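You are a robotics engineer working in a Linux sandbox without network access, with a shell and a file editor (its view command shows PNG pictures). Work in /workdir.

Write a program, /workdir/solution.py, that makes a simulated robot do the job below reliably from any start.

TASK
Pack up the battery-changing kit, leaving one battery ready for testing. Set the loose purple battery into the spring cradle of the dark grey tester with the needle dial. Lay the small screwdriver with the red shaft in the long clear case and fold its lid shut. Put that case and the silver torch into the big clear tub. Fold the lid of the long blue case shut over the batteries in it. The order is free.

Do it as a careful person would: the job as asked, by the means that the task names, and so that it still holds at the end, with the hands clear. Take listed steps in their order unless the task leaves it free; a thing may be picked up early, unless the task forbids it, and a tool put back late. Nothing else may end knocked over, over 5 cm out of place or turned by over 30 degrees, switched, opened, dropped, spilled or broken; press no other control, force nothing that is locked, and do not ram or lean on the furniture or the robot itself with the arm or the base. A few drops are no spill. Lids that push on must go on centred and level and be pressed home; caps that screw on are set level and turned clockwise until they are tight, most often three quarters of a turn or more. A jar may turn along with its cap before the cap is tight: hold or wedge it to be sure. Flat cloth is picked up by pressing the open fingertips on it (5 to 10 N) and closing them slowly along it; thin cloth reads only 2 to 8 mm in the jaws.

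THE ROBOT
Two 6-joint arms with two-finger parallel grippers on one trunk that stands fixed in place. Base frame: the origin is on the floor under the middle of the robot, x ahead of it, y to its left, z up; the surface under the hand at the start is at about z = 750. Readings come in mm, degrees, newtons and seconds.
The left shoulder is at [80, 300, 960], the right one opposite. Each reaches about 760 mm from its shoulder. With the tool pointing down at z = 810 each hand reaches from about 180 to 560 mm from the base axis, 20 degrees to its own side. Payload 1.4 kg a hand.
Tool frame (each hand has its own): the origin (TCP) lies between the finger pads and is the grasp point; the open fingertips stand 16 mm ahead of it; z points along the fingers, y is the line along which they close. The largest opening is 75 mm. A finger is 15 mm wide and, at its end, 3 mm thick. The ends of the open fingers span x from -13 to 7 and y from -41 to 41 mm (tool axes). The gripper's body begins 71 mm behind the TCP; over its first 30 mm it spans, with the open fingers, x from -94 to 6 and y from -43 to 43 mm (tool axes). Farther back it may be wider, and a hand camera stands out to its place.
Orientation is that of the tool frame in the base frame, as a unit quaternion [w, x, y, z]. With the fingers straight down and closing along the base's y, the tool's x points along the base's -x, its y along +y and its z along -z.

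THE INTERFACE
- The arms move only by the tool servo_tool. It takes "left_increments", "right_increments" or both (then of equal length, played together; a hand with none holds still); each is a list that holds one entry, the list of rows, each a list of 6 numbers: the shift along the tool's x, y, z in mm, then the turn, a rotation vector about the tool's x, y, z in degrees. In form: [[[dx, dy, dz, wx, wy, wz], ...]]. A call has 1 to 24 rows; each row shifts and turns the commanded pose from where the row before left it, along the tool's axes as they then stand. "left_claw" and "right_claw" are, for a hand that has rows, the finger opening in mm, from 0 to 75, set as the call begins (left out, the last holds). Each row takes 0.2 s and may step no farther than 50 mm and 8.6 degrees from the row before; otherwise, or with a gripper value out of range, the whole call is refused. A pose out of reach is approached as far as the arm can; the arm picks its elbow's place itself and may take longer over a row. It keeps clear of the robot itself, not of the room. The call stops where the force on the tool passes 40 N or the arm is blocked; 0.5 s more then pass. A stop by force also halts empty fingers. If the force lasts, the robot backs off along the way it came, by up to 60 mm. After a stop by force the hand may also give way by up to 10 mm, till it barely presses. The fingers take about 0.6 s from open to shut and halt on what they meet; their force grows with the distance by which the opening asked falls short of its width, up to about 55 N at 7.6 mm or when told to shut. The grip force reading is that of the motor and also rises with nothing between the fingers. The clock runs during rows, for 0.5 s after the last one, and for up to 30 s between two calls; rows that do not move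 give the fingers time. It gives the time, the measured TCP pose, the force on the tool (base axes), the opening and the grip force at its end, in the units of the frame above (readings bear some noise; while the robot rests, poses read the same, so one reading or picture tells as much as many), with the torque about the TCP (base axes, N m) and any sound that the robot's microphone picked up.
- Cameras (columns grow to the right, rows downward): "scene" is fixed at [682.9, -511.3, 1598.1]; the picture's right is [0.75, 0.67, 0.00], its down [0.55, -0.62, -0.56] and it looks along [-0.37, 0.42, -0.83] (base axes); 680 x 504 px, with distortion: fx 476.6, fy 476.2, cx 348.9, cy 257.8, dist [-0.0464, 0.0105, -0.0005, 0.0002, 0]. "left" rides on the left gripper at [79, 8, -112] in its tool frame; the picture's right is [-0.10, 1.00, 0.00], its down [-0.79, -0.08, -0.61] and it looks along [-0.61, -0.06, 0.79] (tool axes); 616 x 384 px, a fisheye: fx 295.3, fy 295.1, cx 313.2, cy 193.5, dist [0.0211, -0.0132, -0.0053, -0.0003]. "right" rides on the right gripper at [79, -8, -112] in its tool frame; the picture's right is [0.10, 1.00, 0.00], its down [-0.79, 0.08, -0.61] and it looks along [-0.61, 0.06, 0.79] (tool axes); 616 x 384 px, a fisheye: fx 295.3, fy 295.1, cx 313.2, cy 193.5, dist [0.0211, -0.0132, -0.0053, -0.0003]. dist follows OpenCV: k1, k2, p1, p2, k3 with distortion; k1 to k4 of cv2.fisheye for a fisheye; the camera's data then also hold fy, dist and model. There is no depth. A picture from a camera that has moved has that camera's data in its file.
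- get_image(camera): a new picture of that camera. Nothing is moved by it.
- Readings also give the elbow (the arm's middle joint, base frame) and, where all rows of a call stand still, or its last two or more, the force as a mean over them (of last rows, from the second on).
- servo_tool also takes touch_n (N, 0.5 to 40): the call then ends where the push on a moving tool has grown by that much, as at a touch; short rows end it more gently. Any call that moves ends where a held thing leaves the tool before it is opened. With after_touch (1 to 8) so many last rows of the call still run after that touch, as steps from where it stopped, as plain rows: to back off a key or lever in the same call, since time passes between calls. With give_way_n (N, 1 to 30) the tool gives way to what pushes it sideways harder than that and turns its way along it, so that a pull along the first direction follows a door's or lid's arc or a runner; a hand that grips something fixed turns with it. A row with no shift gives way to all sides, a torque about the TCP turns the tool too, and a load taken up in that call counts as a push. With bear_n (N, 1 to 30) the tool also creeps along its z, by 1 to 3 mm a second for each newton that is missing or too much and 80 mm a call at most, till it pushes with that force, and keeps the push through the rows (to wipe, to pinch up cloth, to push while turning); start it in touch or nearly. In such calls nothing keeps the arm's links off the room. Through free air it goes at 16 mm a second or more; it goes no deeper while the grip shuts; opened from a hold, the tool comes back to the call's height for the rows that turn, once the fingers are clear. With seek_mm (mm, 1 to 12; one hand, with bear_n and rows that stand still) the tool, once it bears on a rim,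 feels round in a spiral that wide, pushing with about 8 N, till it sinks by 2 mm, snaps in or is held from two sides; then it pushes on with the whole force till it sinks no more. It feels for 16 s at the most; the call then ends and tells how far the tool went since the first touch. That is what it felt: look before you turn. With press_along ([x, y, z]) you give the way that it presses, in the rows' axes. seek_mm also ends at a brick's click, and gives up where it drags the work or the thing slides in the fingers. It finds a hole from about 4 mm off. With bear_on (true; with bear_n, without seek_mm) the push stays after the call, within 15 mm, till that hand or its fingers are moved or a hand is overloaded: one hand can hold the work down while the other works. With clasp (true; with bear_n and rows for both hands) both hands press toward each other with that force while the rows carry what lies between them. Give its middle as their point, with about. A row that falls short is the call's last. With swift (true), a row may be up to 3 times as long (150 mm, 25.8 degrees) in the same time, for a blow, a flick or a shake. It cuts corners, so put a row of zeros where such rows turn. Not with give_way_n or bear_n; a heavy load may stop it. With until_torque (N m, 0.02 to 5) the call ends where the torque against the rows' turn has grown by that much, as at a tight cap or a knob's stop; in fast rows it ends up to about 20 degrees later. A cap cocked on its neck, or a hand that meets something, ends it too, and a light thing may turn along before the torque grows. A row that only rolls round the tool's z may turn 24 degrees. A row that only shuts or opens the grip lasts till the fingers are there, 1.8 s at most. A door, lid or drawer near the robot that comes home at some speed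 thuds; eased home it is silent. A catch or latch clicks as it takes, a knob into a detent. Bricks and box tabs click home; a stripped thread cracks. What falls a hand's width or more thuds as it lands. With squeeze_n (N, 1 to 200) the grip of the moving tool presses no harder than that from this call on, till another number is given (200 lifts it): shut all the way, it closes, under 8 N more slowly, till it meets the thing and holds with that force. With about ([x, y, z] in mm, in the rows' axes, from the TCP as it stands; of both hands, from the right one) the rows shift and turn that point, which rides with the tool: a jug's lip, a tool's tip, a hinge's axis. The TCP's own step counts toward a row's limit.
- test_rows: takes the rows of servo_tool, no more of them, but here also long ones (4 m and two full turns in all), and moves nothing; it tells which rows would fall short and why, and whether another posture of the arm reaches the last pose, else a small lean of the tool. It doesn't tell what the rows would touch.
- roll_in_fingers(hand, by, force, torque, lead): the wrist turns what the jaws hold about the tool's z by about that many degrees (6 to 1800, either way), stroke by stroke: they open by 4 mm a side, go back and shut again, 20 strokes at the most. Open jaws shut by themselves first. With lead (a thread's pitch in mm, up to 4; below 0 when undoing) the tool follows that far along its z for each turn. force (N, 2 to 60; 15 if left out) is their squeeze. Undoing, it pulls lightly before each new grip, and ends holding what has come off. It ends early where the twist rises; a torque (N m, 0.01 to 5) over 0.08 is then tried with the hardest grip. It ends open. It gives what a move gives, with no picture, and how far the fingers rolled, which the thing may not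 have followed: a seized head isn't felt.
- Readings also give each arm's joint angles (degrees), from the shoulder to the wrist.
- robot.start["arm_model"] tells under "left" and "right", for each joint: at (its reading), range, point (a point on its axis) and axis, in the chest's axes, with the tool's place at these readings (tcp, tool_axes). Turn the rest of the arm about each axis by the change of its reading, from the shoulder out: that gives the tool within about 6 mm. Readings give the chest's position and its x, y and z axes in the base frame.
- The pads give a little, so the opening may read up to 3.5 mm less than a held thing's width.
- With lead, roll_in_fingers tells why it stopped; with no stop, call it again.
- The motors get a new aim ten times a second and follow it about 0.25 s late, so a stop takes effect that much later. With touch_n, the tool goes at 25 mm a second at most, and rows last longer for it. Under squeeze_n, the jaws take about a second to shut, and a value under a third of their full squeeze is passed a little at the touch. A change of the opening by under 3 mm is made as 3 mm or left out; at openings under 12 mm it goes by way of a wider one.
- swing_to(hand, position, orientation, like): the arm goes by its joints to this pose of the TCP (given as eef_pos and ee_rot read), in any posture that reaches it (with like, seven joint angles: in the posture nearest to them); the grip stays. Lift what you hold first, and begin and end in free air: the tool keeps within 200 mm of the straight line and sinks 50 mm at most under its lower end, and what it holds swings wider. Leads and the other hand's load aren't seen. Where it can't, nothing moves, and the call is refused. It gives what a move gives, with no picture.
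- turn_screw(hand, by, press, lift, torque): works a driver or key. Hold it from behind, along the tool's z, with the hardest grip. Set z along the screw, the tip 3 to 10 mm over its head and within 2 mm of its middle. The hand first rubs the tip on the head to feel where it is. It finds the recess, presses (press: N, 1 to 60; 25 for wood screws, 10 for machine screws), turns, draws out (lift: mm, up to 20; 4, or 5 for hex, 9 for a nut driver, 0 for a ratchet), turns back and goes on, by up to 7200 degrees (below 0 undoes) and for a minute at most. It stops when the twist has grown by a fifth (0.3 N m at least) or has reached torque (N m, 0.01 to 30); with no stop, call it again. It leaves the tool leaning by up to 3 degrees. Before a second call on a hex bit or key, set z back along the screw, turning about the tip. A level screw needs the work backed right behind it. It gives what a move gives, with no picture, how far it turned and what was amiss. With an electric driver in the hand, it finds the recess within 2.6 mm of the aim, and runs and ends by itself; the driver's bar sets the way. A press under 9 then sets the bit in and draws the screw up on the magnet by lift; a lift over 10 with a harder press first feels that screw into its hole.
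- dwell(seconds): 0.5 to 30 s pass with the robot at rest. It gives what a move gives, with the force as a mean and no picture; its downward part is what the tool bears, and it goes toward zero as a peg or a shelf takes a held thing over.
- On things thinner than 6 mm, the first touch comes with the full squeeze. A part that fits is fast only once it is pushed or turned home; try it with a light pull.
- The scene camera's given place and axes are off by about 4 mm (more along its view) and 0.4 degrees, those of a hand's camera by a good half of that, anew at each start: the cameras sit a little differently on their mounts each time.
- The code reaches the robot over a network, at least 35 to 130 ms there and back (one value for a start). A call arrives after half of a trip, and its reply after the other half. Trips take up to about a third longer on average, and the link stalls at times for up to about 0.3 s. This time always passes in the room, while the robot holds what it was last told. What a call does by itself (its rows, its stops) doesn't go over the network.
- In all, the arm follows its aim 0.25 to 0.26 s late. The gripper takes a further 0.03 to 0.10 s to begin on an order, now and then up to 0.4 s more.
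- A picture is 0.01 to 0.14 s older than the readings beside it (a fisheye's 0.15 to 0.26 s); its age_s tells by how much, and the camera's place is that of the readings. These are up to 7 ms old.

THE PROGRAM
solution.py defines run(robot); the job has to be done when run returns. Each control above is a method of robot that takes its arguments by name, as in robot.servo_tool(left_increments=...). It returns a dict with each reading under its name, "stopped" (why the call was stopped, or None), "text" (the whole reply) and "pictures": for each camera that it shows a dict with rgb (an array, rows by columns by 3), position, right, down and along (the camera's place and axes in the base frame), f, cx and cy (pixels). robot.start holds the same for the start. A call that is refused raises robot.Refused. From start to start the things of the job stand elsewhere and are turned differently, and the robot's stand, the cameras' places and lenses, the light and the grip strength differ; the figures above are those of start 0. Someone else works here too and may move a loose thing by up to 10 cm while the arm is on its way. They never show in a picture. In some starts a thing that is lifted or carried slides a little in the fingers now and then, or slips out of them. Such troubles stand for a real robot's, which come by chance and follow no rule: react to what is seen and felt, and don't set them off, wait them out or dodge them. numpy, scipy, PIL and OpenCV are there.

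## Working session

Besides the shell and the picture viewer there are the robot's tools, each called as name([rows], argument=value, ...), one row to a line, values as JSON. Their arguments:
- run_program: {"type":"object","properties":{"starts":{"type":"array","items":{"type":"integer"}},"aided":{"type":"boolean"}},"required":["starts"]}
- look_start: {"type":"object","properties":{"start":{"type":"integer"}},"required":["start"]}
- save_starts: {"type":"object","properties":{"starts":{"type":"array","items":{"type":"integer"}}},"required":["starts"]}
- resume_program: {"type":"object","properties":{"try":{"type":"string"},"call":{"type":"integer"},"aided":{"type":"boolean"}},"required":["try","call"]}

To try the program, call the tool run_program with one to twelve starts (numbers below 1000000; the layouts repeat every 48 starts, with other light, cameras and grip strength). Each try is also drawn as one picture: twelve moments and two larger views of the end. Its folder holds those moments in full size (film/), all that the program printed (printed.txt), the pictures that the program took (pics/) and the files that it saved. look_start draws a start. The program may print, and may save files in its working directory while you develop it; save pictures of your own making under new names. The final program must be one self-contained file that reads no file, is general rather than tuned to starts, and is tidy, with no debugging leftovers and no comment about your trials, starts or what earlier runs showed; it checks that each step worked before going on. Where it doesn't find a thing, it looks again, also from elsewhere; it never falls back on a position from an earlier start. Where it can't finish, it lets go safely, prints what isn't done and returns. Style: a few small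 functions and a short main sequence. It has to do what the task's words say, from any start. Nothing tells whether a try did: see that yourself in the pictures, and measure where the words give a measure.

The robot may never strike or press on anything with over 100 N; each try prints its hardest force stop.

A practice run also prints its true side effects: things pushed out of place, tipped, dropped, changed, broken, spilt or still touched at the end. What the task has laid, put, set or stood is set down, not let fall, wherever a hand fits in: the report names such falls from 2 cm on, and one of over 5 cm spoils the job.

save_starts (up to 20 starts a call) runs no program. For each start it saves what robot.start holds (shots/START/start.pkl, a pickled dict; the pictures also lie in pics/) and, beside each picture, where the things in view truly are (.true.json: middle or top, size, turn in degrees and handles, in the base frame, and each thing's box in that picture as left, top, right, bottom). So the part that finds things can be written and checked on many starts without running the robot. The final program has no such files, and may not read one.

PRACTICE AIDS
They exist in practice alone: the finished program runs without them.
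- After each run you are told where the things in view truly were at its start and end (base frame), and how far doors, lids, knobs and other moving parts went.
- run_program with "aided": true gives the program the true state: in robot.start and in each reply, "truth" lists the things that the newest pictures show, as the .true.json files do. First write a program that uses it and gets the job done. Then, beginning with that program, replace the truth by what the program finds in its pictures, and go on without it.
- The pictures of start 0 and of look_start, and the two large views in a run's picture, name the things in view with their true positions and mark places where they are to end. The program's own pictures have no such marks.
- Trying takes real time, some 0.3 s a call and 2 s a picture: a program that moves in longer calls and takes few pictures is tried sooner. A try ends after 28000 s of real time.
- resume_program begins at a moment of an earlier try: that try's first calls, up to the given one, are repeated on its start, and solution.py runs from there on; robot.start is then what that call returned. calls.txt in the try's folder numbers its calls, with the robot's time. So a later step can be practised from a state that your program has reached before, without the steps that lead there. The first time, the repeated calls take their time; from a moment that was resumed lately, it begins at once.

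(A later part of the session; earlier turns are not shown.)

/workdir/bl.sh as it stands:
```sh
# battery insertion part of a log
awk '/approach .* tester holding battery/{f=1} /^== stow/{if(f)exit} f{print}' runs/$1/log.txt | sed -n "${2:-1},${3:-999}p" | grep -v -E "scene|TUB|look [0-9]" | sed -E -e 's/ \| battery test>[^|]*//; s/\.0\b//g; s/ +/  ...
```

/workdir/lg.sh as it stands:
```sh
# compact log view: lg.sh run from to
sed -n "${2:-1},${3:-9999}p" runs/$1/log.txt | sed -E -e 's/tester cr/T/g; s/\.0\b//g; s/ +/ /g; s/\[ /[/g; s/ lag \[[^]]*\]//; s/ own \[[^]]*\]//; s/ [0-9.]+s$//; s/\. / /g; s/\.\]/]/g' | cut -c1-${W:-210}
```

run_program(starts=[4,17,22,23,42,29], aided=true)

```text
start 4: the program ran to its end; ended at 390 s after 250 calls; force stops 0; side effects: none; picture: runs/019_start4/film.png
truly, at the start (base frame, mm): doubtful battery middle [709.0, 162.0, 757.0], turned 178.0 degrees; tester cradle top [654.0, -13.0, 760.0], turned -90.0 degrees; small screwdriver middle [401.0, -96.0, 757.0], turned 129.0 degrees; clear case top [431.0, 119.0, 754.0], turned -68.0 degrees; clear case lid middle [471.0, 135.0, 804.0], turned to 95.0 degrees (shut 0.0, open 95.0); clear case middle [431.0, 119.0, 759.0], turned -68.0 degrees; clear plastic tub middle [642.0, -234.0, 808.0], turned 0.0 degrees; torch middle [410.0, -276.0, 772.0], turned 98.0 degrees; blue case lid middle [533.0, -500.0, 808.0], turned to 90.0 degrees (shut 0.0, open 95.0); new battery middle [470.0, -434.0, 761.0], turned -88.0 degrees; new battery middle [486.0, -436.0, 761.0], turned -91.0 degrees; new battery middle [503.0, -442.0, 761.0], turned 94.0 degrees; blue case middle [490.0, -500.0, 760.0], turned -90.0 degrees; remote control middle [662.0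, 540.0, 763.0], turned -86.0 degrees; notebook middle [680.0, -530.0, 756.0], turned -6.0 degrees; plush bee middle [767.0, 417.0, 778.0]
truly, at the end (base frame, mm): doubtful battery middle [664.0, -20.0, 767.0], turned -88.0 degrees; tester cradle top [664.0, -20.0, 760.0], turned -88.0 degrees; small screwdriver middle [629.0, -241.0, 765.0], turned 94.0 degrees; clear case top [652.0, -233.0, 759.0], turned -87.0 degrees; clear case lid middle [651.0, -233.0, 779.0], turned to -0.0 degrees (shut 0.0, open 95.0); clear case middle [652.0, -233.0, 764.0], turned -87.0 degrees; clear plastic tub middle [639.0, -233.0, 808.0], turned 1.0 degrees; torch middle [587.0, -239.0, 776.0], turned 90.0 degrees; blue case lid middle [489.0, -500.0, 775.0], turned to -0.0 degrees (shut 0.0, open 95.0); blue case middle [490.0, -500.0, 760.0], turned -90.0 degrees; new battery middle [470.0, -434.0, 761.0], turned -88.0 degrees; new battery middle [486.0, -436.0, 761.0], turned -91.0 degrees; new battery middle [503.0, -442.0, 761.0], turned 94.0 degrees
truly, parts that move: clear case lid turns from 0 (shut) to 95 (open) degrees: 95 at the start, -0 to 95 on the way, -0 at the end; blue case lid turns from 0 (shut) to 95 (open) degrees: 90 at the start, -0 to 90 on the way, -0 at the end; forward button slides from 0 (shut) to 2 (open) mm: -0 at the start, -0 to -0 on the way, -0 at the end; test button slides from 0 (shut) to 3 (open) mm: -0 at the start, -0 to -0 on the way, -0 at the end; reverse button slides from 0 (shut) to 2 (open) mm: -0 at the start, -0 to -0 on the way, -0 at the end; tester cradle spring slides from 0 (shut) to 6 (open) mm: -0 at the start, -0 to 3.6 on the way, 2.8 at the end; tester needle turns from -50 (shut) to 50 (open) degrees: -50 at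 the start, -50 to -50 on the way, -50 at the end; pink case lid turns from 0 (shut) to 95 (open) degrees: -0 at the start, -0 to -0 on the way, -0 at the end
stow_torch: something is in the way of the right hand
stow_torch: something is in the way of the right hand
stow_torch: something is in the way of the right hand

start 17: the program ran to its end; ended at 305 s after 201 calls; force stops 0; side effects: none; picture: runs/019_start17/film.png
truly, at the start (base frame, mm): doubtful battery middle [554.0, 182.0, 757.0], turned 18.0 degrees; tester cradle top [604.0, 68.0, 760.0], turned -90.0 degrees; small screwdriver middle [297.0, 208.0, 757.0], turned 97.0 degrees; clear case top [457.0, 89.0, 754.0], turned -170.0 degrees; clear case lid middle [465.0, 47.0, 804.0], turned to 95.0 degrees (shut 0.0, open 95.0); clear case middle [457.0, 89.0, 759.0], turned -170.0 degrees; clear plastic tub middle [480.0, -149.0, 808.0], turned -90.0 degrees; torch middle [275.0, -297.0, 772.0], turned 78.0 degrees; blue case lid middle [483.0, -419.0, 808.0], turned to 90.0 degrees (shut 0.0, open 95.0); new battery middle [420.0, -353.0, 761.0], turned -88.0 degrees; new battery middle [436.0, -355.0, 761.0], turned -91.0 degrees; new battery middle [453.0, -361.0, 761.0], turned 94.0 degrees; blue case middle [440.0, -419.0, 760.0], turned -90.0 degrees; notebook middle [630.0, -480.0, 756.0], turned -6.0 degrees; test button middle [628.0, 71.0, 773.0], slid to -0.0 (shut 0.0, open 3.0); battery tester middle [640.0, 71.0, 764.0], turned -90.0 degrees
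truly, at the end (base frame, mm): doubtful battery middle [609.0, 59.0, 767.0], turned -88.0 degrees; tester cradle top [607.0, 59.0, 760.0], turned -88.0 degrees; small screwdriver middle [482.0, -149.0, 765.0], turned -180.0 degrees; clear case top [478.0, -140.0, 758.0], turned 0.0 degrees; clear case lid middle [478.0, -140.0, 778.0], turned to -0.0 degrees (shut 0.0, open 95.0); clear case middle [478.0, -140.0, 763.0], turned 0.0 degrees; clear plastic tub middle [479.0, -149.0, 808.0], turned -90.0 degrees; torch middle [477.0, -216.0, 776.0], turned -1.0 degrees; blue case lid middle [439.0, -419.0, 775.0], turned to -0.0 degrees (shut 0.0, open 95.0); blue case middle [440.0, -419.0, 760.0], turned -90.0 degrees; new battery middle [420.0, -353.0, 761.0], turned -88.0 degrees; new battery middle [436.0, -355.0, 761.0], turned -91.0 degrees; new battery middle [453.0, -361.0, 761.0], turned 94.0 degrees; yellow duster middle [523.0, -742.0, 751.0], its own corners [[413.0, -649.0, 751.0], [428.0, -846.0, 752.0], [626.0, -831.0, 752.0], [611.0, -635.0, 752.0]], 100% lying open
truly, parts that move: clear case lid turns from 0 (shut) to 95 (open) degrees: 95 at the start, -0 to 95 on the way, -0 at the end; blue case lid turns from 0 (shut) to 95 (open) degrees: 90 at the start, -0 to 90 on the way, -0 at the end; test button slides from 0 (shut) to 3 (open) mm: -0 at the start, -0 to -0 on the way, -0 at the end; reverse button slides from 0 (shut) to 2 (open) mm: -0 at the start, -0 to -0 on the way, -0 at the end; forward button slides from 0 (shut) to 2 (open) mm: -0 at the start, -0 to -0 on the way, -0 at the end; tester cradle spring slides from 0 (shut) to 6 (open) mm: -0 at the start, -0 to 3.5 on the way, 3.3 at the end; tester needle turns from -50 (shut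) to 50 (open) degrees: -50 at the start, -50 to -50 on the way, -50 at the end; pink case lid turns from 0 (shut) to 95 (open) degrees: -0 at the start, -0 to -0 on the way, -0 at the end

start 22: the program ran to its end; ended at 658 s after 419 calls; force stops 0; side effects: none; picture: runs/019_start22/film.png
truly, at the start (base frame, mm): doubtful battery middle [523.0, 213.0, 757.0], turned 121.0 degrees; tester cradle top [604.0, 17.0, 760.0], turned -90.0 degrees; small screwdriver middle [298.0, 64.0, 757.0], turned -87.0 degrees; clear case top [406.0, 51.0, 754.0], turned 112.0 degrees; clear case lid middle [366.0, 35.0, 804.0], turned to 95.0 degrees (shut 0.0, open 95.0); clear case middle [406.0, 51.0, 759.0], turned 112.0 degrees; clear plastic tub middle [510.0, -213.0, 808.0], turned 90.0 degrees; torch middle [322.0, -212.0, 772.0], turned -96.0 degrees; blue case lid middle [483.0, -470.0, 808.0], turned to 90.0 degrees (shut 0.0, open 95.0); new battery middle [420.0, -404.0, 761.0], turned -88.0 degrees; new battery middle [436.0, -406.0, 761.0], turned -91.0 degrees; new battery middle [453.0, -412.0, 761.0], turned 94.0 degrees; blue case middle [440.0, -470.0, 760.0], turned -90.0 degrees; notebook middle [630.0, -480.0, 756.0], turned -6.0 degrees; plush bee middle [717.0, 467.0, 778.0]; test button middle [628.0, 20.0, 773.0], slid to -0.0 (shut 0.0, open 3.0)
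truly, at the end (base frame, mm): doubtful battery middle [604.0, 12.0, 767.0], turned -91.0 degrees; tester cradle top [604.0, 12.0, 760.0], turned -89.0 degrees; small screwdriver middle [509.0, -207.0, 765.0], turned 178.0 degrees; clear case top [509.0, -202.0, 758.0], turned 0.0 degrees; clear case lid middle [509.0, -203.0, 778.0], turned to -0.0 degrees (shut 0.0, open 95.0); clear case middle [509.0, -202.0, 763.0], turned 0.0 degrees; clear plastic tub middle [510.0, -213.0, 808.0], turned 90.0 degrees; torch middle [512.0, -276.0, 776.0], turned 179.0 degrees; blue case lid middle [439.0, -470.0, 775.0], turned to -0.0 degrees (shut 0.0, open 95.0); blue case middle [440.0, -470.0, 760.0], turned -90.0 degrees; new battery middle [420.0, -404.0, 761.0], turned -88.0 degrees; new battery middle [436.0, -406.0, 761.0], turned -91.0 degrees; new battery middle [453.0, -412.0, 761.0], turned 94.0 degrees; yellow duster middle [523.0, -742.0, 751.0], its own corners [[413.0, -649.0, 751.0], [428.0, -846.0, 752.0], [626.0, -831.0, 752.0], [611.0, -635.0, 752.0]], 100% lying open
truly, parts that move: clear case lid turns from 0 (shut) to 95 (open) degrees: 95 at the start, -0 to 95 on the way, -0 at the end; blue case lid turns from 0 (shut) to 95 (open) degrees: 90 at the start, -0 to 90 on the way, -0 at the end; test button slides from 0 (shut) to 3 (open) mm: -0 at the start, -0 to -0 on the way, -0 at the end; reverse button slides from 0 (shut) to 2 (open) mm: -0 at the start, -0 to -0 on the way, -0 at the end; forward button slides from 0 (shut) to 2 (open) mm: -0 at the start, -0 to -0 on the way, -0 at the end; tester cradle spring slides from 0 (shut) to 6 (open) mm: -0 at the start, -0 to 3.5 on the way, 2.8 at the end; tester needle turns from -50 (shut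) to 50 (open) degrees: -50 at the start, -50 to -50 on the way, -50 at the end; pink case lid turns from 0 (shut) to 95 (open) degrees: -0 at the start, -0 to -0 on the way, -0 at the end
stow_torch: the torch is not to be seen where it was laid
stow_torch: the torch is nowhere to be seen
stow_torch: the torch is nowhere to be seen
stow_torch: the torch is nowhere to be seen
stow_torch: the torch is nowhere to be seen
stow_torch: the torch is nowhere to be seen
stow_torch: the torch is nowhere to be seen
stow_torch: the torch is nowhere to be seen
Not done: put the torch into the tub

start 23: the program ran to its end; ended at 682 s after 470 calls; force stops 0; side effects: none; picture: runs/019_start23/film.png
truly, at the start (base frame, mm): doubtful battery middle [658.0, 276.0, 757.0], turned -110.0 degrees; tester cradle top [627.0, 147.0, 760.0], turned -90.0 degrees; small screwdriver middle [318.0, 162.0, 757.0], turned -75.0 degrees; clear case top [463.0, 194.0, 754.0], turned -47.0 degrees; clear case lid middle [494.0, 223.0, 804.0], turned to 95.0 degrees (shut 0.0, open 95.0); clear case middle [463.0, 194.0, 759.0], turned -47.0 degrees; clear plastic tub middle [503.0, -70.0, 808.0], turned -90.0 degrees; torch middle [315.0, -89.0, 772.0], turned -89.0 degrees; blue case lid middle [506.0, -340.0, 808.0], turned to 90.0 degrees (shut 0.0, open 95.0); new battery middle [443.0, -274.0, 761.0], turned -88.0 degrees; new battery middle [459.0, -276.0, 761.0], turned -91.0 degrees; new battery middle [476.0, -282.0, 761.0], turned 94.0 degrees; blue case middle [463.0, -340.0, 760.0], turned -90.0 degrees; tester cradle spring middle [627.0, 172.0, 767.0], slid to -0.0 (shut 0.0, open 6.0); test button middle [651.0, 150.0, 773.0], slid to -0.0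 (shut 0.0, open 3.0); battery tester middle [663.0, 150.0, 764.0], turned -90.0 degrees
truly, at the end (base frame, mm): doubtful battery middle [622.0, 127.0, 767.0], turned -86.0 degrees; tester cradle top [622.0, 127.0, 760.0], turned -86.0 degrees; small screwdriver middle [494.0, -72.0, 765.0], turned -2.0 degrees; clear case top [500.0, -96.0, 760.0], turned -2.0 degrees; clear case lid middle [500.0, -95.0, 780.0], turned to -0.0 degrees (shut 0.0, open 95.0); clear case middle [500.0, -95.0, 765.0], turned -2.0 degrees; clear plastic tub middle [501.0, -80.0, 808.0], turned -93.0 degrees; torch middle [500.0, -21.0, 775.0], turned 177.0 degrees; blue case lid middle [462.0, -340.0, 775.0], turned to -0.0 degrees (shut 0.0, open 95.0); blue case middle [463.0, -340.0, 760.0], turned -90.0 degrees; new battery middle [443.0, -274.0, 761.0], turned -88.0 degrees
truly, parts that move: clear case lid turns from 0 (shut) to 95 (open) degrees: 95 at the start, -0 to 95 on the way, -0 at the end; blue case lid turns from 0 (shut) to 95 (open) degrees: 90 at the start, -0 to 90 on the way, -0 at the end; tester cradle spring slides from 0 (shut) to 6 (open) mm: -0 at the start, -0 to 3.5 on the way, 2.8 at the end; test button slides from 0 (shut) to 3 (open) mm: -0 at the start, -0 to -0 on the way, -0 at the end; reverse button slides from 0 (shut) to 2 (open) mm: -0 at the start, -0 to -0 on the way, -0 at the end; forward button slides from 0 (shut) to 2 (open) mm: -0 at the start, -0 to -0 on the way, -0 at the end; tester needle turns from -50 (shut) to 50 (open) degrees: -50 at the start, -50 to -50 on the way, -50 at the end; pink case lid turns from 0 (shut) to 95 (open) degrees: -0 at the start, -0 to -0 on the way, -0 at the end
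load_battery: the battery does not get to the plate
load_battery: the tester has been moved
stow_case: the tub has been moved
stow_torch: the torch is not to be seen where it was laid
stow_torch: the torch is nowhere to be seen
stow_torch: the torch is nowhere to be seen
stow_torch: the torch is nowhere to be seen
stow_torch: the torch is nowhere to be seen
stow_torch: the torch is nowhere to be seen
stow_torch: the torch is nowhere to be seen
stow_torch: the torch is nowhere to be seen
Not done: put the torch into the tub

start 42: the program ran to its end; ended at 513 s after 362 calls; force stops 1, the hardest at 40 N; side effects: none; picture: runs/019_start42/film.png
truly, at the start (base frame, mm): doubtful battery middle [694.0, 57.0, 757.0], turned -45.0 degrees; tester cradle top [654.0, -45.0, 760.0], turned -90.0 degrees; small screwdriver middle [320.0, -86.0, 757.0], turned -115.0 degrees; clear case top [544.0, 68.0, 754.0], turned 69.0 degrees; clear case lid middle [504.0, 83.0, 804.0], turned to 95.0 degrees (shut 0.0, open 95.0); clear case middle [544.0, 68.0, 759.0], turned 69.0 degrees; clear plastic tub middle [598.0, -238.0, 808.0], turned 1.0 degrees; torch middle [321.0, -425.0, 772.0], turned 100.0 degrees; blue case lid middle [533.0, -532.0, 808.0], turned to 90.0 degrees (shut 0.0, open 95.0); new battery middle [470.0, -466.0, 761.0], turned -88.0 degrees; new battery middle [486.0, -468.0, 761.0], turned -91.0 degrees; new battery middle [503.0, -474.0, 761.0], turned 94.0 degrees; blue case middle [490.0, -532.0, 760.0], turned -90.0 degrees; remote control middle [662.0, 540.0, 763.0], turned -86.0 degrees; notebook middle [680.0, -530.0, 756.0], turned -6.0 degrees; reverse button middle [696.0, 534.0, 777.0], slid to -0.0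 (shut 0.0, open 2.0)
truly, at the end (base frame, mm): doubtful battery middle [700.0, -38.0, 767.0], turned -90.0 degrees; tester cradle top [700.0, -38.0, 760.0], turned -89.0 degrees; small screwdriver middle [602.0, -237.0, 765.0], turned 92.0 degrees; clear case top [609.0, -237.0, 758.0], turned -89.0 degrees; clear case lid middle [609.0, -237.0, 778.0], turned to -0.0 degrees (shut 0.0, open 95.0); clear case middle [609.0, -237.0, 763.0], turned -89.0 degrees; clear plastic tub middle [598.0, -238.0, 808.0], turned 1.0 degrees; torch middle [545.0, -242.0, 776.0], turned -90.0 degrees; blue case lid middle [489.0, -532.0, 775.0], turned to -0.0 degrees (shut 0.0, open 95.0); blue case middle [490.0, -532.0, 760.0], turned -90.0 degrees; new battery middle [470.0, -466.0, 761.0], turned -88.0 degrees; new battery middle [486.0, -468.0, 761.0], turned -91.0 degrees; new battery middle [503.0, -474.0, 761.0], turned 94.0 degrees
truly, parts that move: clear case lid turns from 0 (shut) to 95 (open) degrees: 95 at the start, -0 to 95 on the way, -0 at the end; blue case lid turns from 0 (shut) to 95 (open) degrees: 90 at the start, -0 to 90 on the way, -0 at the end; reverse button slides from 0 (shut) to 2 (open) mm: -0 at the start, -0 to -0 on the way, -0 at the end; test button slides from 0 (shut) to 3 (open) mm: -0 at the start, -0 to -0 on the way, -0 at the end; forward button slides from 0 (shut) to 2 (open) mm: -0 at the start, -0 to -0 on the way, -0 at the end; tester cradle spring slides from 0 (shut) to 6 (open) mm: -0 at the start, -0 to 3.7 on the way, 2.8 at the end; tester needle turns from -50 (shut) to 50 (open) degrees: -50 at the start, -50 to -50 on the way, -50 at the end; pink case lid turns from 0 (shut) to 95 (open) degrees: -0 at the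 start, -0 to -0 on the way, -0 at the end
stow_screwdriver: the right arm stopped: stopped in row 1 (right hand): the force on the tool passed its limit at 40 N (the readings are from after the stop); the commanded pose is now the measured one
load_battery: the jaws do not get round the battery
load_battery: the jaws do not get round the battery
load_battery: the battery does not sit in the cradle
stow_case: something is in the way of the left hand
stow_case: something is in the way of the left hand

start 29: the program ran to its end; ended at 292 s after 194 calls; force stops 0; side effects: none; picture: runs/019_start29/film.png
truly, at the start (base frame, mm): doubtful battery middle [623.0, 347.0, 757.0], turned -129.0 degrees; tester cradle top [554.0, 253.0, 760.0], turned -90.0 degrees; small screwdriver middle [216.0, 244.0, 757.0], turned 108.0 degrees; clear case top [409.0, 267.0, 754.0], turned -3.0 degrees; clear case lid middle [411.0, 310.0, 804.0], turned to 95.0 degrees (shut 0.0, open 95.0); clear case middle [409.0, 267.0, 759.0], turned -3.0 degrees; clear plastic tub middle [424.0, 26.0, 808.0], turned 90.0 degrees; torch middle [240.0, -24.0, 772.0], turned -90.0 degrees; blue case lid middle [433.0, -234.0, 808.0], turned to 90.0 degrees (shut 0.0, open 95.0); blue case middle [390.0, -234.0, 760.0], turned -90.0 degrees; new battery middle [403.0, -176.0, 761.0], turned 94.0 degrees; new battery middle [386.0, -170.0, 761.0], turned -91.0 degrees; new battery middle [370.0, -168.0, 761.0], turned -88.0 degrees; notebook middle [580.0, -480.0, 756.0], turned -6.0 degrees; plastic pot plant middle [564.0, 684.0, 823.0], turned -90.0 degrees; remote control middle [562.0, 590.0, 763.0], turned -86.0 degrees
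truly, at the end (base frame, mm): doubtful battery middle [561.0, 244.0, 767.0], turned -87.0 degrees; tester cradle top [561.0, 244.0, 760.0], turned -86.0 degrees; small screwdriver middle [423.0, 31.0, 765.0], turned 179.0 degrees; clear case top [424.0, 38.0, 758.0], turned -1.0 degrees; clear case lid middle [424.0, 37.0, 778.0], turned to -0.0 degrees (shut 0.0, open 95.0); clear case middle [424.0, 38.0, 763.0], turned -1.0 degrees; clear plastic tub middle [424.0, 26.0, 808.0], turned 90.0 degrees; torch middle [424.0, -30.0, 775.0], turned 0.0 degrees; blue case lid middle [389.0, -234.0, 775.0], turned to -0.0 degrees (shut 0.0, open 95.0); yellow duster middle [473.0, -742.0, 751.0], its own corners [[363.0, -649.0, 751.0], [378.0, -846.0, 752.0], [576.0, -831.0, 752.0], [561.0, -635.0, 752.0]], 100% lying open; notebook middle [580.0, -480.0, 756.0], turned -6.0 degrees
truly, parts that move: clear case lid turns from 0 (shut) to 95 (open) degrees: 95 at the start, -0 to 95 on the way, -0 at the end; blue case lid turns from 0 (shut) to 95 (open) degrees: 90 at the start, -0 to 90 on the way, -0 at the end; tester cradle spring slides from 0 (shut) to 6 (open) mm: -0 at the start, -0 to 3.6 on the way, 3.4 at the end; test button slides from 0 (shut) to 3 (open) mm: -0 at the start, -0 to -0 on the way, -0 at the end; reverse button slides from 0 (shut) to 2 (open) mm: -0 at the start, -0 to -0 on the way, -0 at the end; forward button slides from 0 (shut) to 2 (open) mm: -0 at the start, -0 to -0 on the way, -0 at the end; tester needle turns from -50 (shut) to 50 (open) degrees: -50 at the start, -50 to -50 on the way, -50 at the end; pink case lid turns from 0 (shut) to 95 (open) degrees: -0 at the start, -0 to -0 on the way, -0 at the end
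```

```bash
cd /workdir && grep -n -E "^==|!!" runs/019_start42/log.txt | grep -v state; W=230 bash lg.sh 019_start42 | awk '/^== stow_screw/{f=1} /^== state shut_clear/{exit} f' | head -40
```

```text
23:== shut_blue_case t 39.5 call 25
43:== stow_screwdriver t 69.4 call 37
63:!! stow_screwdriver: the right arm stopped: stopped in row 1 (right hand): the force on the tool passed its limit at 40 N (the readings are from after the stop); the commanded pose is now the measured one
103:== shut_clear_case t 121.4 call 77
129:== load_battery t 153.1 call 96
146:!! load_battery: the jaws do not get round the battery
166:!! load_battery: the jaws do not get round the battery
342:!! load_battery: the battery does not sit in the cradle
351:== stow_case t 343.5 call 249
368:!! stow_case: something is in the way of the left hand
385:!! stow_case: something is in the way of the left hand
470:== stow_torch t 468.4 call 334
509:== return_tub t 506.8 call 361
== stow_screwdriver t 69.4 call 37
 approach right screwdriver holding None cost 0.5 goal (324.5 -79.9 766.1) x [-30.8 -67.6 -66.9] z [27.7 60.9 -74.3]
 #38 t74.3 r (288.1 -160.8 906.8) z [28.1 61.2 -73.9] F [1.9 0.7 1.4] gap 74.6 0.1 
 look 15 (#39) matches 159
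 scene 16
 search ['SCREWDRIVER'] (321.6 -86.4 750) yaw -114.7 agree 0.94 moved [0.3 0.4 -0.2]
 #41 t76.1 r (287.7 -159.7 907.1) z [28.2 61.3 -73.8] F [2.1 0.9 0.8] gap 27.8 0 
 #42 t78.5 r (313.6 -100.7 787.3) z [27.2 60.5 -74.9] F [-1.3 -1 1.4] gap 27.8 0.1 
 look 17 (#43) matches 0
 search ['SCREWDRIVER'] (323.9 -80.6 750) yaw -114.7 agree 0.79 moved [2.3 5.8 -0 ]
 #44 t79.9 r (317.5 -93.7 787.6) z [27.9 60.7 -74.4] F [-1.7 -2.1 0.1] gap 27.8 0 
 #45 t80.7 r (319.2 -92.3 789.9) z [27.7 60.6 -74.5] F [-0.9 0.5 -4.7] gap 27.8 0.2 
 settled [1.1 0.8 0 -0.1 0.2 -0 ]
 #46 t82.2 r (323.5 -76.2 766.7) z [27 60.2 -75.1] F [-6.1 -5.9 9.9] gap 27.8 0 
 #47 t83.2 r (323.6 -76 766.7) z [27.2 60.1 -75.1] F [-6.3 -8 13.7] gap 27.5 0 
 #48 t84 r (324 -76 766.9) z [27 59.9 -75.4] F [-8 -8.8 13.8] gap 27.5 0 
 #49 t84.8 r (323.6 -75.9 766.8) z [26.8 60 -75.4] F [-5.3 -6.8 14.7] gap 27.5 0.1 
 #50 t85.7 r (323.7 -76.2 766.8) z [27.3 60 -75.2] F [-6.3 -8.3 13.1] gap 27.5 0.1 
 settled [-3.4 -2.5 0.7 -0.5 0.8 -0.3]
 #51 t86.6 r (325.1 -75.6 767.1) z [27.8 60.2 -74.8] F [0.8 -0.5 0.2] gap 21.8 0 stops so far: 1, the hardest at 40 N | stopped in row 1 (right hand): the force on the tool passed its limit at 40 N (the readings are from after the
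!! stow_screwdriver: the right arm stopped: stopped in row 1 (right hand): the force on the tool passed its limit at 40 N (the readings are from after the stop); the commanded pose is now the measured one
 approach right screwdriver holding None cost 0.5 goal (327.1 -73.6 766.1) x [-31.1 -67.5 -66.9] z [28 60.8 -74.3]
 #52 t89.6 r (286.2 -164.8 906.3) z [28.4 60.8 -74.2] F [-1.9 1.5 -3.3] gap 21.8 0 stops so far: 1, the hardest at 40 N
 #53 t90.4 r (286 -164.9 906.3) z [28.3 60.8 -74.2] F [-0.7 0.7 -0.3] gap 21.8 0.1 stops so far: 1, the hardest at 40 N
 #54 t92 r (286.1 -157.8 902.8) z [27.3 60.8 -74.5] F [-2.7 -2.1 -0.7] gap 74.6 0.1 stops so far: 1, the hardest at 40 N
 look 18 (#55) matches 190
 scene 19
 search ['SCREWDRIVER'] (321.8 -86.2 750) yaw -114.7 agree 0.95 moved [-2.1 -5.6 0 ]
 #57 t94.8 r (288.9 -157 903.8) z [27.7 60.2 -74.9] F [-3.6 0.2 -1.7] gap 28.2 0.1 stops so far: 1, the hardest at 40 N
 #58 t97.2 r (314.7 -98.4 788.7) z [28.1 60.7 -74.3] F [-2 -2.3 1.9] gap 28.2 0.1 stops so far: 1, the hardest at 40 N
 look 20 (#59) matches 1
 search ['SCREWDRIVER'] (323.6 -81 750) yaw -114.3 agree 0.80 moved [1.9 5.2 0.4]
 #60 t98.5 r (318.9 -92.8 788.5) z [27.7 61 -74.2] F [-1.7 -1.8 1.3] gap 28.2 0.1 stops so far: 1, the hardest at 40 N
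 settled [0.9 0.7 -1.3 0 -0.1 -0 ]
 #61 t100 r (325 -76.8 766.7) z [27.4 60.6 -74.7] F [-4.7 -6.5 8.8] gap 27.8 0.2 stops so far: 1, the hardest at 40 N
 #62 t100.8 r (324.6 -75.9 766.7) z [27.2 60.6 -74.7] F [-8.1 -9.1 12.8] gap 27.8 0 stops so far: 1, the hardest at 40 N
 #63 t101.7 r (324.4 -75.8 766.7) z [27.2 60.6 -74.7] F [-6.3 -7.3 13.3] gap 27.8 0.2 stops so far: 1, the hardest at 40 N
 #64 t102.5 r (324.4 -75.6 766.7) z [27.2 60.7 -74.7] F [-9.2 -9.8 14.6] gap 27.8 0 stops so far: 1, the hardest at 40 N
 #65 t103.3 r (324.5 -75.7 766.7) z [27.1 60.7 -74.7] F [-8 -8.7 13.5] gap 27.8 0 stops so far: 1, the hardest at 40 N
 settled [-2.3 -1.7 0.6 -0.3 0.3 -0 ]
```

View /workdir/runs/019_start42/film.png

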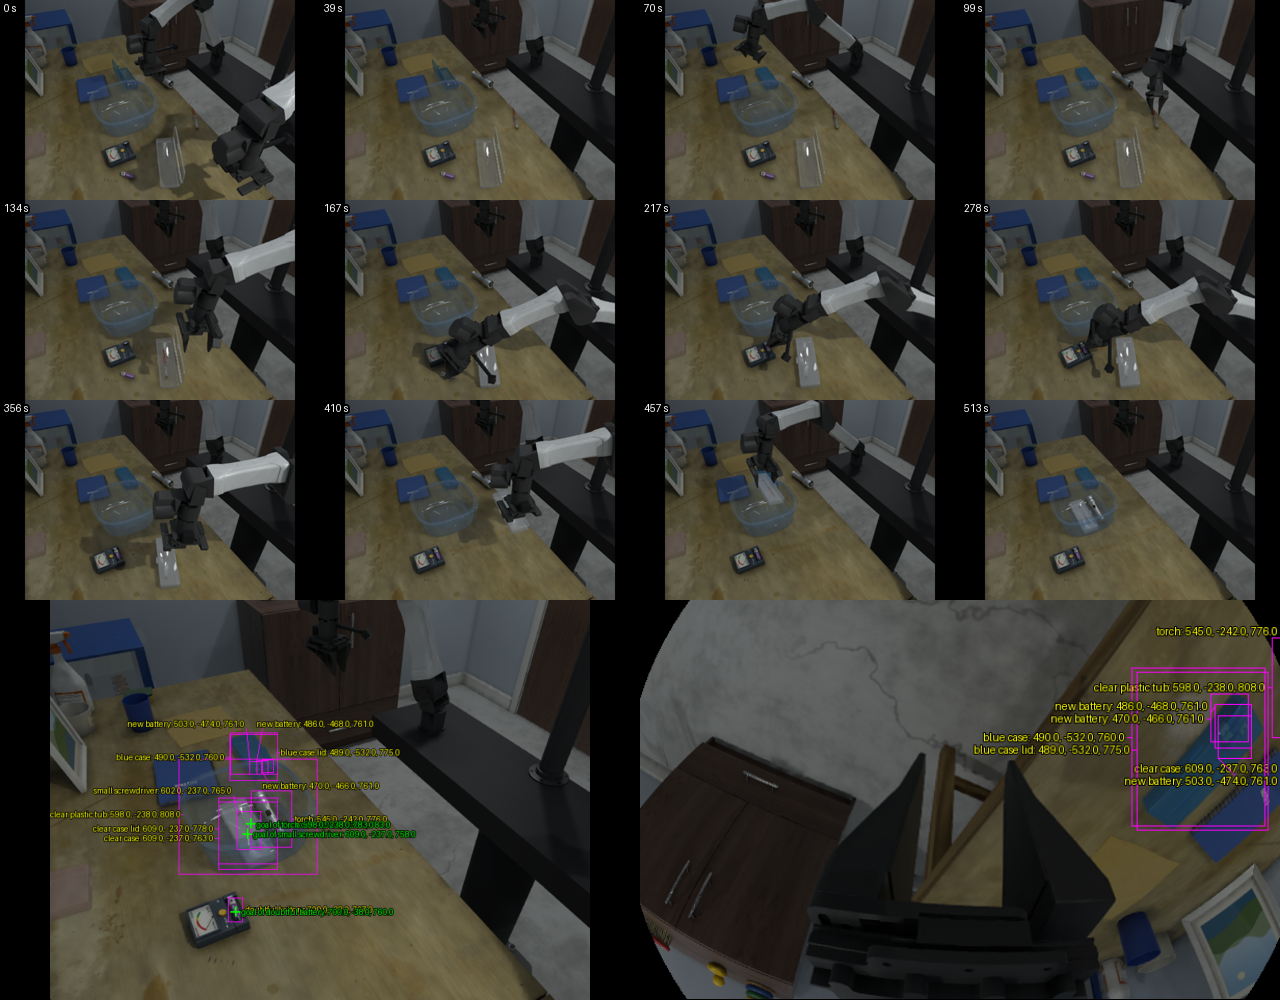

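```bash
cd /workdir && W=200 bash lg.sh 019_start42 80 215 | sed -E 's/stops so far: 1, the hardest at 40 N//; s/ t[0-9.]+ / /; s/ z \[[^]]*\] F/ F/' | grep -v -E "scene [0-9]"
```

```text
 #64 r (324.4 -75.6 766.7) F [-9.2 -9.8 14.6] gap 27.8 0 
 #65 r (324.5 -75.7 766.7) F [-8 -8.7 13.5] gap 27.8 0 
 settled [-2.3 -1.7 0.6 -0.3 0.3 -0 ]
 #66 r (330.9 -68.6 767.4) F [-0.6 0 4.3] gap 12.8 29.7  | screwdriver>323,-79,757,-114/16
 approach right clear case holding screwdriver cost 15 goal (557.6 78.4 771.4) x [-26 -68.2 -68.4] z [24.4 63.9 -73 ]
 #67 r (288.5 -158.4 903.5) F [-0.3 0.6 -3.4] gap 12.8 29.7  | screwdriver>282,-168,895,-115/14 | inhand [-3 -1.9 1.8] yaw -0 span 14/14
 #68 r (522.9 -8.8 907.4) F [-3.9 -2.4 -0.6] gap 12.8 29.4  | screwdriver>518,-21,899,-112/17 | inhand [-1.2 -0.2 2 ] yaw -1 span 17/13
 look 21 (#69) matches 165
 search ['TORCH'] (515.5 -237.3 750) yaw -86.5 agree 0.12 moved [191.2 191.5 171.8]
 search ['CLEAR_OPEN'] (545.3 68.5 750) yaw 69.1 agree 0.69 moved [0.3 0.6 0 ]
 #71 r (548.2 59.2 795.5) F [-6.4 -3.8 0.2] gap 12.8 30  | screwdriver>543,47,787,-111/17 | inhand [-1.1 -0.6 1.9] yaw -0 span 17/13
 look 23 (#72) matches 0
 search ['CLEAR_OPEN'] (544.9 68.5 750) yaw 69 agree 0.66 moved [-0.4 -0.1 -0.1]
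 settled [-0.9 1 0.8 -0.1 -0.2 0.3]
 #73 r (558.5 79.4 771.2) F [5.9 3.4 -0.4] gap 12.8 29.6  | screwdriver>554,67,762,-111/17 | inhand [-1 0.2 1.3] yaw 0 span 17/13
 settled [1.1 0.5 -0.3 -0 -0 -0.1]
 #74 r (558.2 79.5 771.3) F [-3.2 -3.3 -0.5] gap 12.8 29.7 
 #75 r (558 79.3 771) F [2.2 0.5 -0.4] gap 22.7 0.1 
 #76 r (525.4 -8 905.3) F [5 3 -0.5] gap 22.7 0 
 look 24 (#77) matches 171
 search ['SCREWDRIVER'] (554.5 69.2 754) yaw -111.5 agree 0.86 moved [1.1 3.1 -0.4]
== state shut_clear_case at call 77
== shut_clear_case t 121.4 call 77
 approach left clear case holding None cost 0 goal (477 94.7 826.4) x [58.1 81.4 3 ] z [15.7 -7.5 -98.5]
 #78 r (189.7 -606.6 926.3) F [2.2 -3.7 -0.2] gap 22.7 0.1 
 #79 r (180.8 -604.2 927.8) F [1.6 -2 -0.1] gap 22.7 0 
 #80 l (489.1 162.5 908.6) F [3.2 -2.5 -0.1] gap 74.9 0 
 #81 l (476.7 90.2 907.1) F [-4.4 3.8 -0.9] gap 74.9 0.1 
 look 25 (#82) matches 260
 search ['CLEAR_OPEN'] (544.6 67.9 750) yaw 69.3 agree 0.91 moved [-0.2 -0.6 0.3]
 #84 l (476.5 89.2 906.8) F [-3.4 1.5 -1.1] gap 0 38.6 
 #85 l (474.1 94 859.3) F [0.4 0 1.3] gap 0 38.6 
 #86 l (475.4 95.1 858.9) F [4.1 -2.3 0 ] gap 0 38.8 
 #87 l (474.3 94.5 860.1) F [7.1 -4.9 -0.4] gap 0 38.8 
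 #88 l (474.1 94 861.2) F [4.3 -3.9 -0.2] gap 0 38.5 
 #89 l (473.5 93.5 860.5) F [-0.9 1.1 -1 ] gap 0 38.4 
 settled [1.9 -2.6 2.5 -0.4 -0.5 -0.1]
 #90 l (477.5 94.4 824.9) F [-4.8 1.9 0 ] gap 0 37.9 
 #91 l (564.2 58.8 796.5) F [-1.9 1.8 0.1] gap 0 38.6  | case lid>4.9
 #92 l (561.8 57.2 789.2) F [4.3 -2.3 4.9] gap 0 38.8 heard: click |  | case lid>-0
 pressed [-0 -0 -4] [-0.2 -4.3 -0.5 -0.7 0.6 0.5]
 #93 l (475 92.5 908.9) F [4.5 -3.3 1.4] gap 0 38.2 
 #94 l (471.8 94.3 908.5) F [0.3 -0.4 -1 ] gap 74.9 0 
 look 27 (#95) matches 326
 search ['CLEAR_SHUT'] (544.9 67.7 750) yaw 69.8 agree 0.95 moved [0.2 -0.2 0.5]
== state load_battery at call 96
== load_battery t 153.1 call 96
 approach left battery holding None cost 16.3 goal (680.3 68.6 768.6) x [-36.8 68.5 -62.9] z [65.5 -29 -69.8]
 #97 l (590.9 106.5 908.2) F [-1.4 0.1 0.4] gap 74.9 0 
 look 29 (#98) matches 46
 search ['BATTERY'] (695 58.2 750) yaw -45.3 agree 0.81 moved [-0.6 0.2 -0.6]
 #100 l (591 106.7 908.5) F [-0.3 0.7 0.5] gap 25 0 
 #101 l (658.7 77.5 791.2) F [-7.3 2.5 2.1] gap 25 0.1 
 look 31 (#102) matches 11
 search ['BATTERY'] (694.8 57.8 750) yaw -44.8 agree 0.79 moved [-0.1 -0.4 0.5]
 settled [0.7 -1.2 1 -0.2 0.1 -0.5]
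 #103 l (680.5 66 770.3) F [-9.5 4.6 1.1] gap 25 0 
 #104 l (681.7 65.7 774) F [11.7 -5 -2.2] gap 25 0.1 
 #105 l (682.9 67.1 774.1) F [4.3 -1.3 -0.7] gap 25 0.1 
 #106 l (683.3 67.6 774) F [-3.9 1.5 0.7] gap 25 0.1 
 #107 l (683.4 67.5 774.4) F [6.5 -2.5 -1.1] gap 25 0 
 settled [3.9 -1 5.9 -0.3 -0.5 0.1]
!! load_battery: the jaws do not get round the battery
 approach left battery holding None cost 16.6 goal (679.6 68.5 768.6) x [-36.6 68.6 -62.9] z [65.4 -29.1 -69.8]
 #108 l (591.3 106.8 911.3) F [9.2 -3.3 -0.5] gap 25 0.1 
 #109 l (587.8 110.2 907.8) F [0 -0.9 -1 ] gap 74.6 0.2 
 look 32 (#110) matches 59
 search ['BATTERY'] (695.2 58.9 750) yaw -44.9 agree 0.89 moved [0.4 1.2 -0.1]
 #112 l (587 110.6 906.9) F [-0.2 -0.8 -1.7] gap 25 0 
 #113 l (659.8 77.3 791.8) F [-7.6 2.7 0.1] gap 25 0.1 
 look 34 (#114) matches 15
 search ['BATTERY'] (695.3 58.7 750) yaw -44.9 agree 0.82 moved [0.1 -0.3 -0.1]
 #115 l (660.3 76.9 792.5) F [1.8 -1.3 -0.6] gap 25 0 
 #116 l (660.7 79.2 790.8) F [7.6 -3.6 -1.5] gap 25 0.1 
 settled [1.6 0.4 -0.1 -0.2 -0.3 0.2]
 #117 l (681.2 67.2 770.9) F [-15 5.8 2.6] gap 25 0 
 #118 l (681.9 67.2 772.1) F [-9 3.5 0.4] gap 25 0.1 
 #119 l (683.1 68.7 773) F [-4 1.2 -0.8] gap 25 0 
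 #120 l (683 68.4 773.1) F [-6.4 3 -1 ] gap 25 0 
 #121 l (684.2 67.5 776.2) F [-6.8 1.2 -1.4] gap 25 0 
 settled [4.2 -1.9 7.6 -0.3 -0.6 -0.1]
!! load_battery: the jaws do not get round the battery
 approach left battery holding None cost 15.8 goal (680 69.4 768.6) x [-36.4 68.7 -62.9] z [65.3 -29.3 -69.8]
 #122 l (591.4 106.9 911.6) F [7.4 -3.3 0.4] gap 25 0.2 
 #123 l (587.8 110.9 908) F [-1.7 -0.4 -2 ] gap 74.6 0 
 look 35 (#124) matches 64
 search ['BATTERY'] (695.2 59.4 750) yaw -44.5 agree 0.84 moved [-0.1 0.8 0.5]
 #126 l (587.8 111.2 908.1) F [2.2 -1.5 -0.1] gap 25 0.2 
 #127 l (657 79.2 791.1) F [-6.8 3.7 1.3] gap 25 0.1 
 look 37 (#128) matches 14
 search ['BATTERY'] (695.1 59.2 750) yaw -44.9 agree 0.83 moved [-0.1 -0.2 -0.5]
 settled [-0.9 -0.8 0.7 0.3 0.6 0.6]
 #129 l (682 68.8 770.9) F [-15.3 5.4 2.9] gap 25 0.2 
 #130 l (682.9 67.8 769.9) F [0.7 -0.3 0.7] gap 24.6 0.1 
 #131 l (683 68.4 770.4) F [4.8 -2.7 -2.4] gap 25 0.1 
 #132 l (683.4 69.8 770.4) F [0.8 -0.5 -2.3] gap 25 0 
 #133 l (682 67.5 770.8) F [2.6 0.2 -1.3] gap 25 0.1 
 settled [2.2 -2.5 2.2 0.1 -0.4 0 ]
 #134 l (682.5 67.2 772.2) F [13.4 -4.9 0.1] gap 12.8 29.4  | battery>697,58,757,-49/16
 approach left tester holding battery cost 2.9 goal (645.7 -30.7 793.1) x [45.1 85.7 -24.9] z [49.4 -47.2 -73 ]
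 #135 l (592.9 107.2 913.7) F [6.6 -3.3 -0.5] gap 12.8 28.9  | battery>608,98,900,-48/17 | inhand [2.6 -1.1 0.9] yaw -4 span 17/14
 #136 l (627.8 -18 916.3) F [-7.7 5.3 -2.3] gap 12.8 29.1  | battery>638,-30,901,-94/32 | inhand [1.6 0.6 0.4] yaw -3 span 32/28
 look 38 (#137) matches 127
 search ['TORCH'] (142.2 -383.7 750) yaw -131.3 agree 0.12 moved [-182.1 45.2 127 ]
 search ['TESTER'] (654.6 -44.2 750) yaw -90.4 agree 0.99 moved [-1.3 1.6 -0.4]
 #139 l (628.4 -15.3 813.9) F [0.6 -1.8 1 ] gap 12.8 29.6  | battery>638,-28,799,-94/33 | inhand [2.1 0.5 1.2] yaw -3 span 33/28
 look 40 (#140) matches 35
 search ['TESTER'] (655 -43.9 750) yaw -90.9 agree 0.87 moved [0.4 0.3 -0.5]
 #141 l (630.9 -13 814.7) F [1.5 -1 -0.6] gap 12.8 29.5  | battery>640,-26,799,-94/32 | inhand [2.6 -0.4 1 ] yaw -3 span 32/28
 #142 l (630.7 -12.9 815.3) F [2.6 -1.5 -2.3] gap 12.8 28.9  | inhand [3.2 -1.3 -0.3] yaw -3 span 32/28
 settled [1.3 0.4 -1.1 -0 0.2 0.3]
 #143 l (644.5 -30.7 799) F [-9.2 4.5 1.2] gap 12.8 28.9  | battery>654,-44,784,-94/33 | inhand [2.8 0.5 1.4] yaw -3 span 33/28
 #144 l (645.9 -31.1 800.3) F [4.6 -2.7 -2.7] gap 12.8 28.7  | inhand [3 -1.4 -0.1] yaw -3 span 33/28
 #145 l (647.7 -28.2 800.1) F [13.2 -7.7 -2.4] gap 12.8 29.5  | battery>656,-41,783,-94/32 | inhand [2.7 -2 0.5] yaw -3 span 32/28
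 #146 l (647.3 -29.3 799.9) F [-4.7 2.2 -0.8] gap 12.8 29.1  | inhand [2.4 -1 1.1] yaw -3 span 33/28
 #147 l (646.7 -29.7 800.1) F [3.9 -1.5 -2.1] gap 12.8 28.6  | inhand [2.4 -1.4 -0.2] yaw -3 span 33/28
 settled [1.8 -1 0 0.1 -0.2 0.1]
 #148 l (647.4 -31.7 800.6) F [0.8 -1.3 -0.3] gap 12.8 29.1  | battery>656,-45,785,-94/32 | inhand [2.8 -0.8 1.3] yaw -3 span 32/28
 #149 l (648.4 -29.4 799.9) F [-0.8 1.1 -1.6] gap 12.8 29.2  | battery>658,-42,784,-94/32 | inhand [2.3 -0.5 0.5] yaw -4 span 32/28
 #150 l (648.1 -29.2 799.5) F [4.5 -1.5 -0.4] gap 12.8 28.5  | inhand [2.6 -0.6 -0.1] yaw -3 span 33/28
 settled [3.2 -0.5 6.4 -0.1 -0.5 0.2]
 #151 l (646.9 -36.4 791.5) F [-8 4.3 1.1] gap 12.8 29.7  | battery>656,-49,776,-94/32 | tester>654,-49,760,-88 | battery test>689,-45,7
 look 41 (#152) matches 37
 search ['TESTER'] (654.7 -48.3 750) yaw -88.5 agree 0.78 moved [-0.3 -4.3 2.3]
 PLATE at [23.7 2.1 19.3] TRUE [0.1 2 9 ] yaw -6 span 32
 #153 l (646.3 -40.1 782.3) F [4.8 -2.6 3.3] gap 12.8 29  | battery>657,-56,771,-89/25 | tester>656,-56,760,-83 | tester sprin>3.7 | bat
 #154 l (647.4 -39.9 783.9) F [-6.6 2.5 0.7] gap 12.8 28.8 
 #155 l (648.5 -40.5 786.1) F [-5.5 1.8 0.8] gap 18.6 0  | tester sprin>3.4
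 LET GO TRUE [0.1 1 4 ] yaw -6 span 25
```

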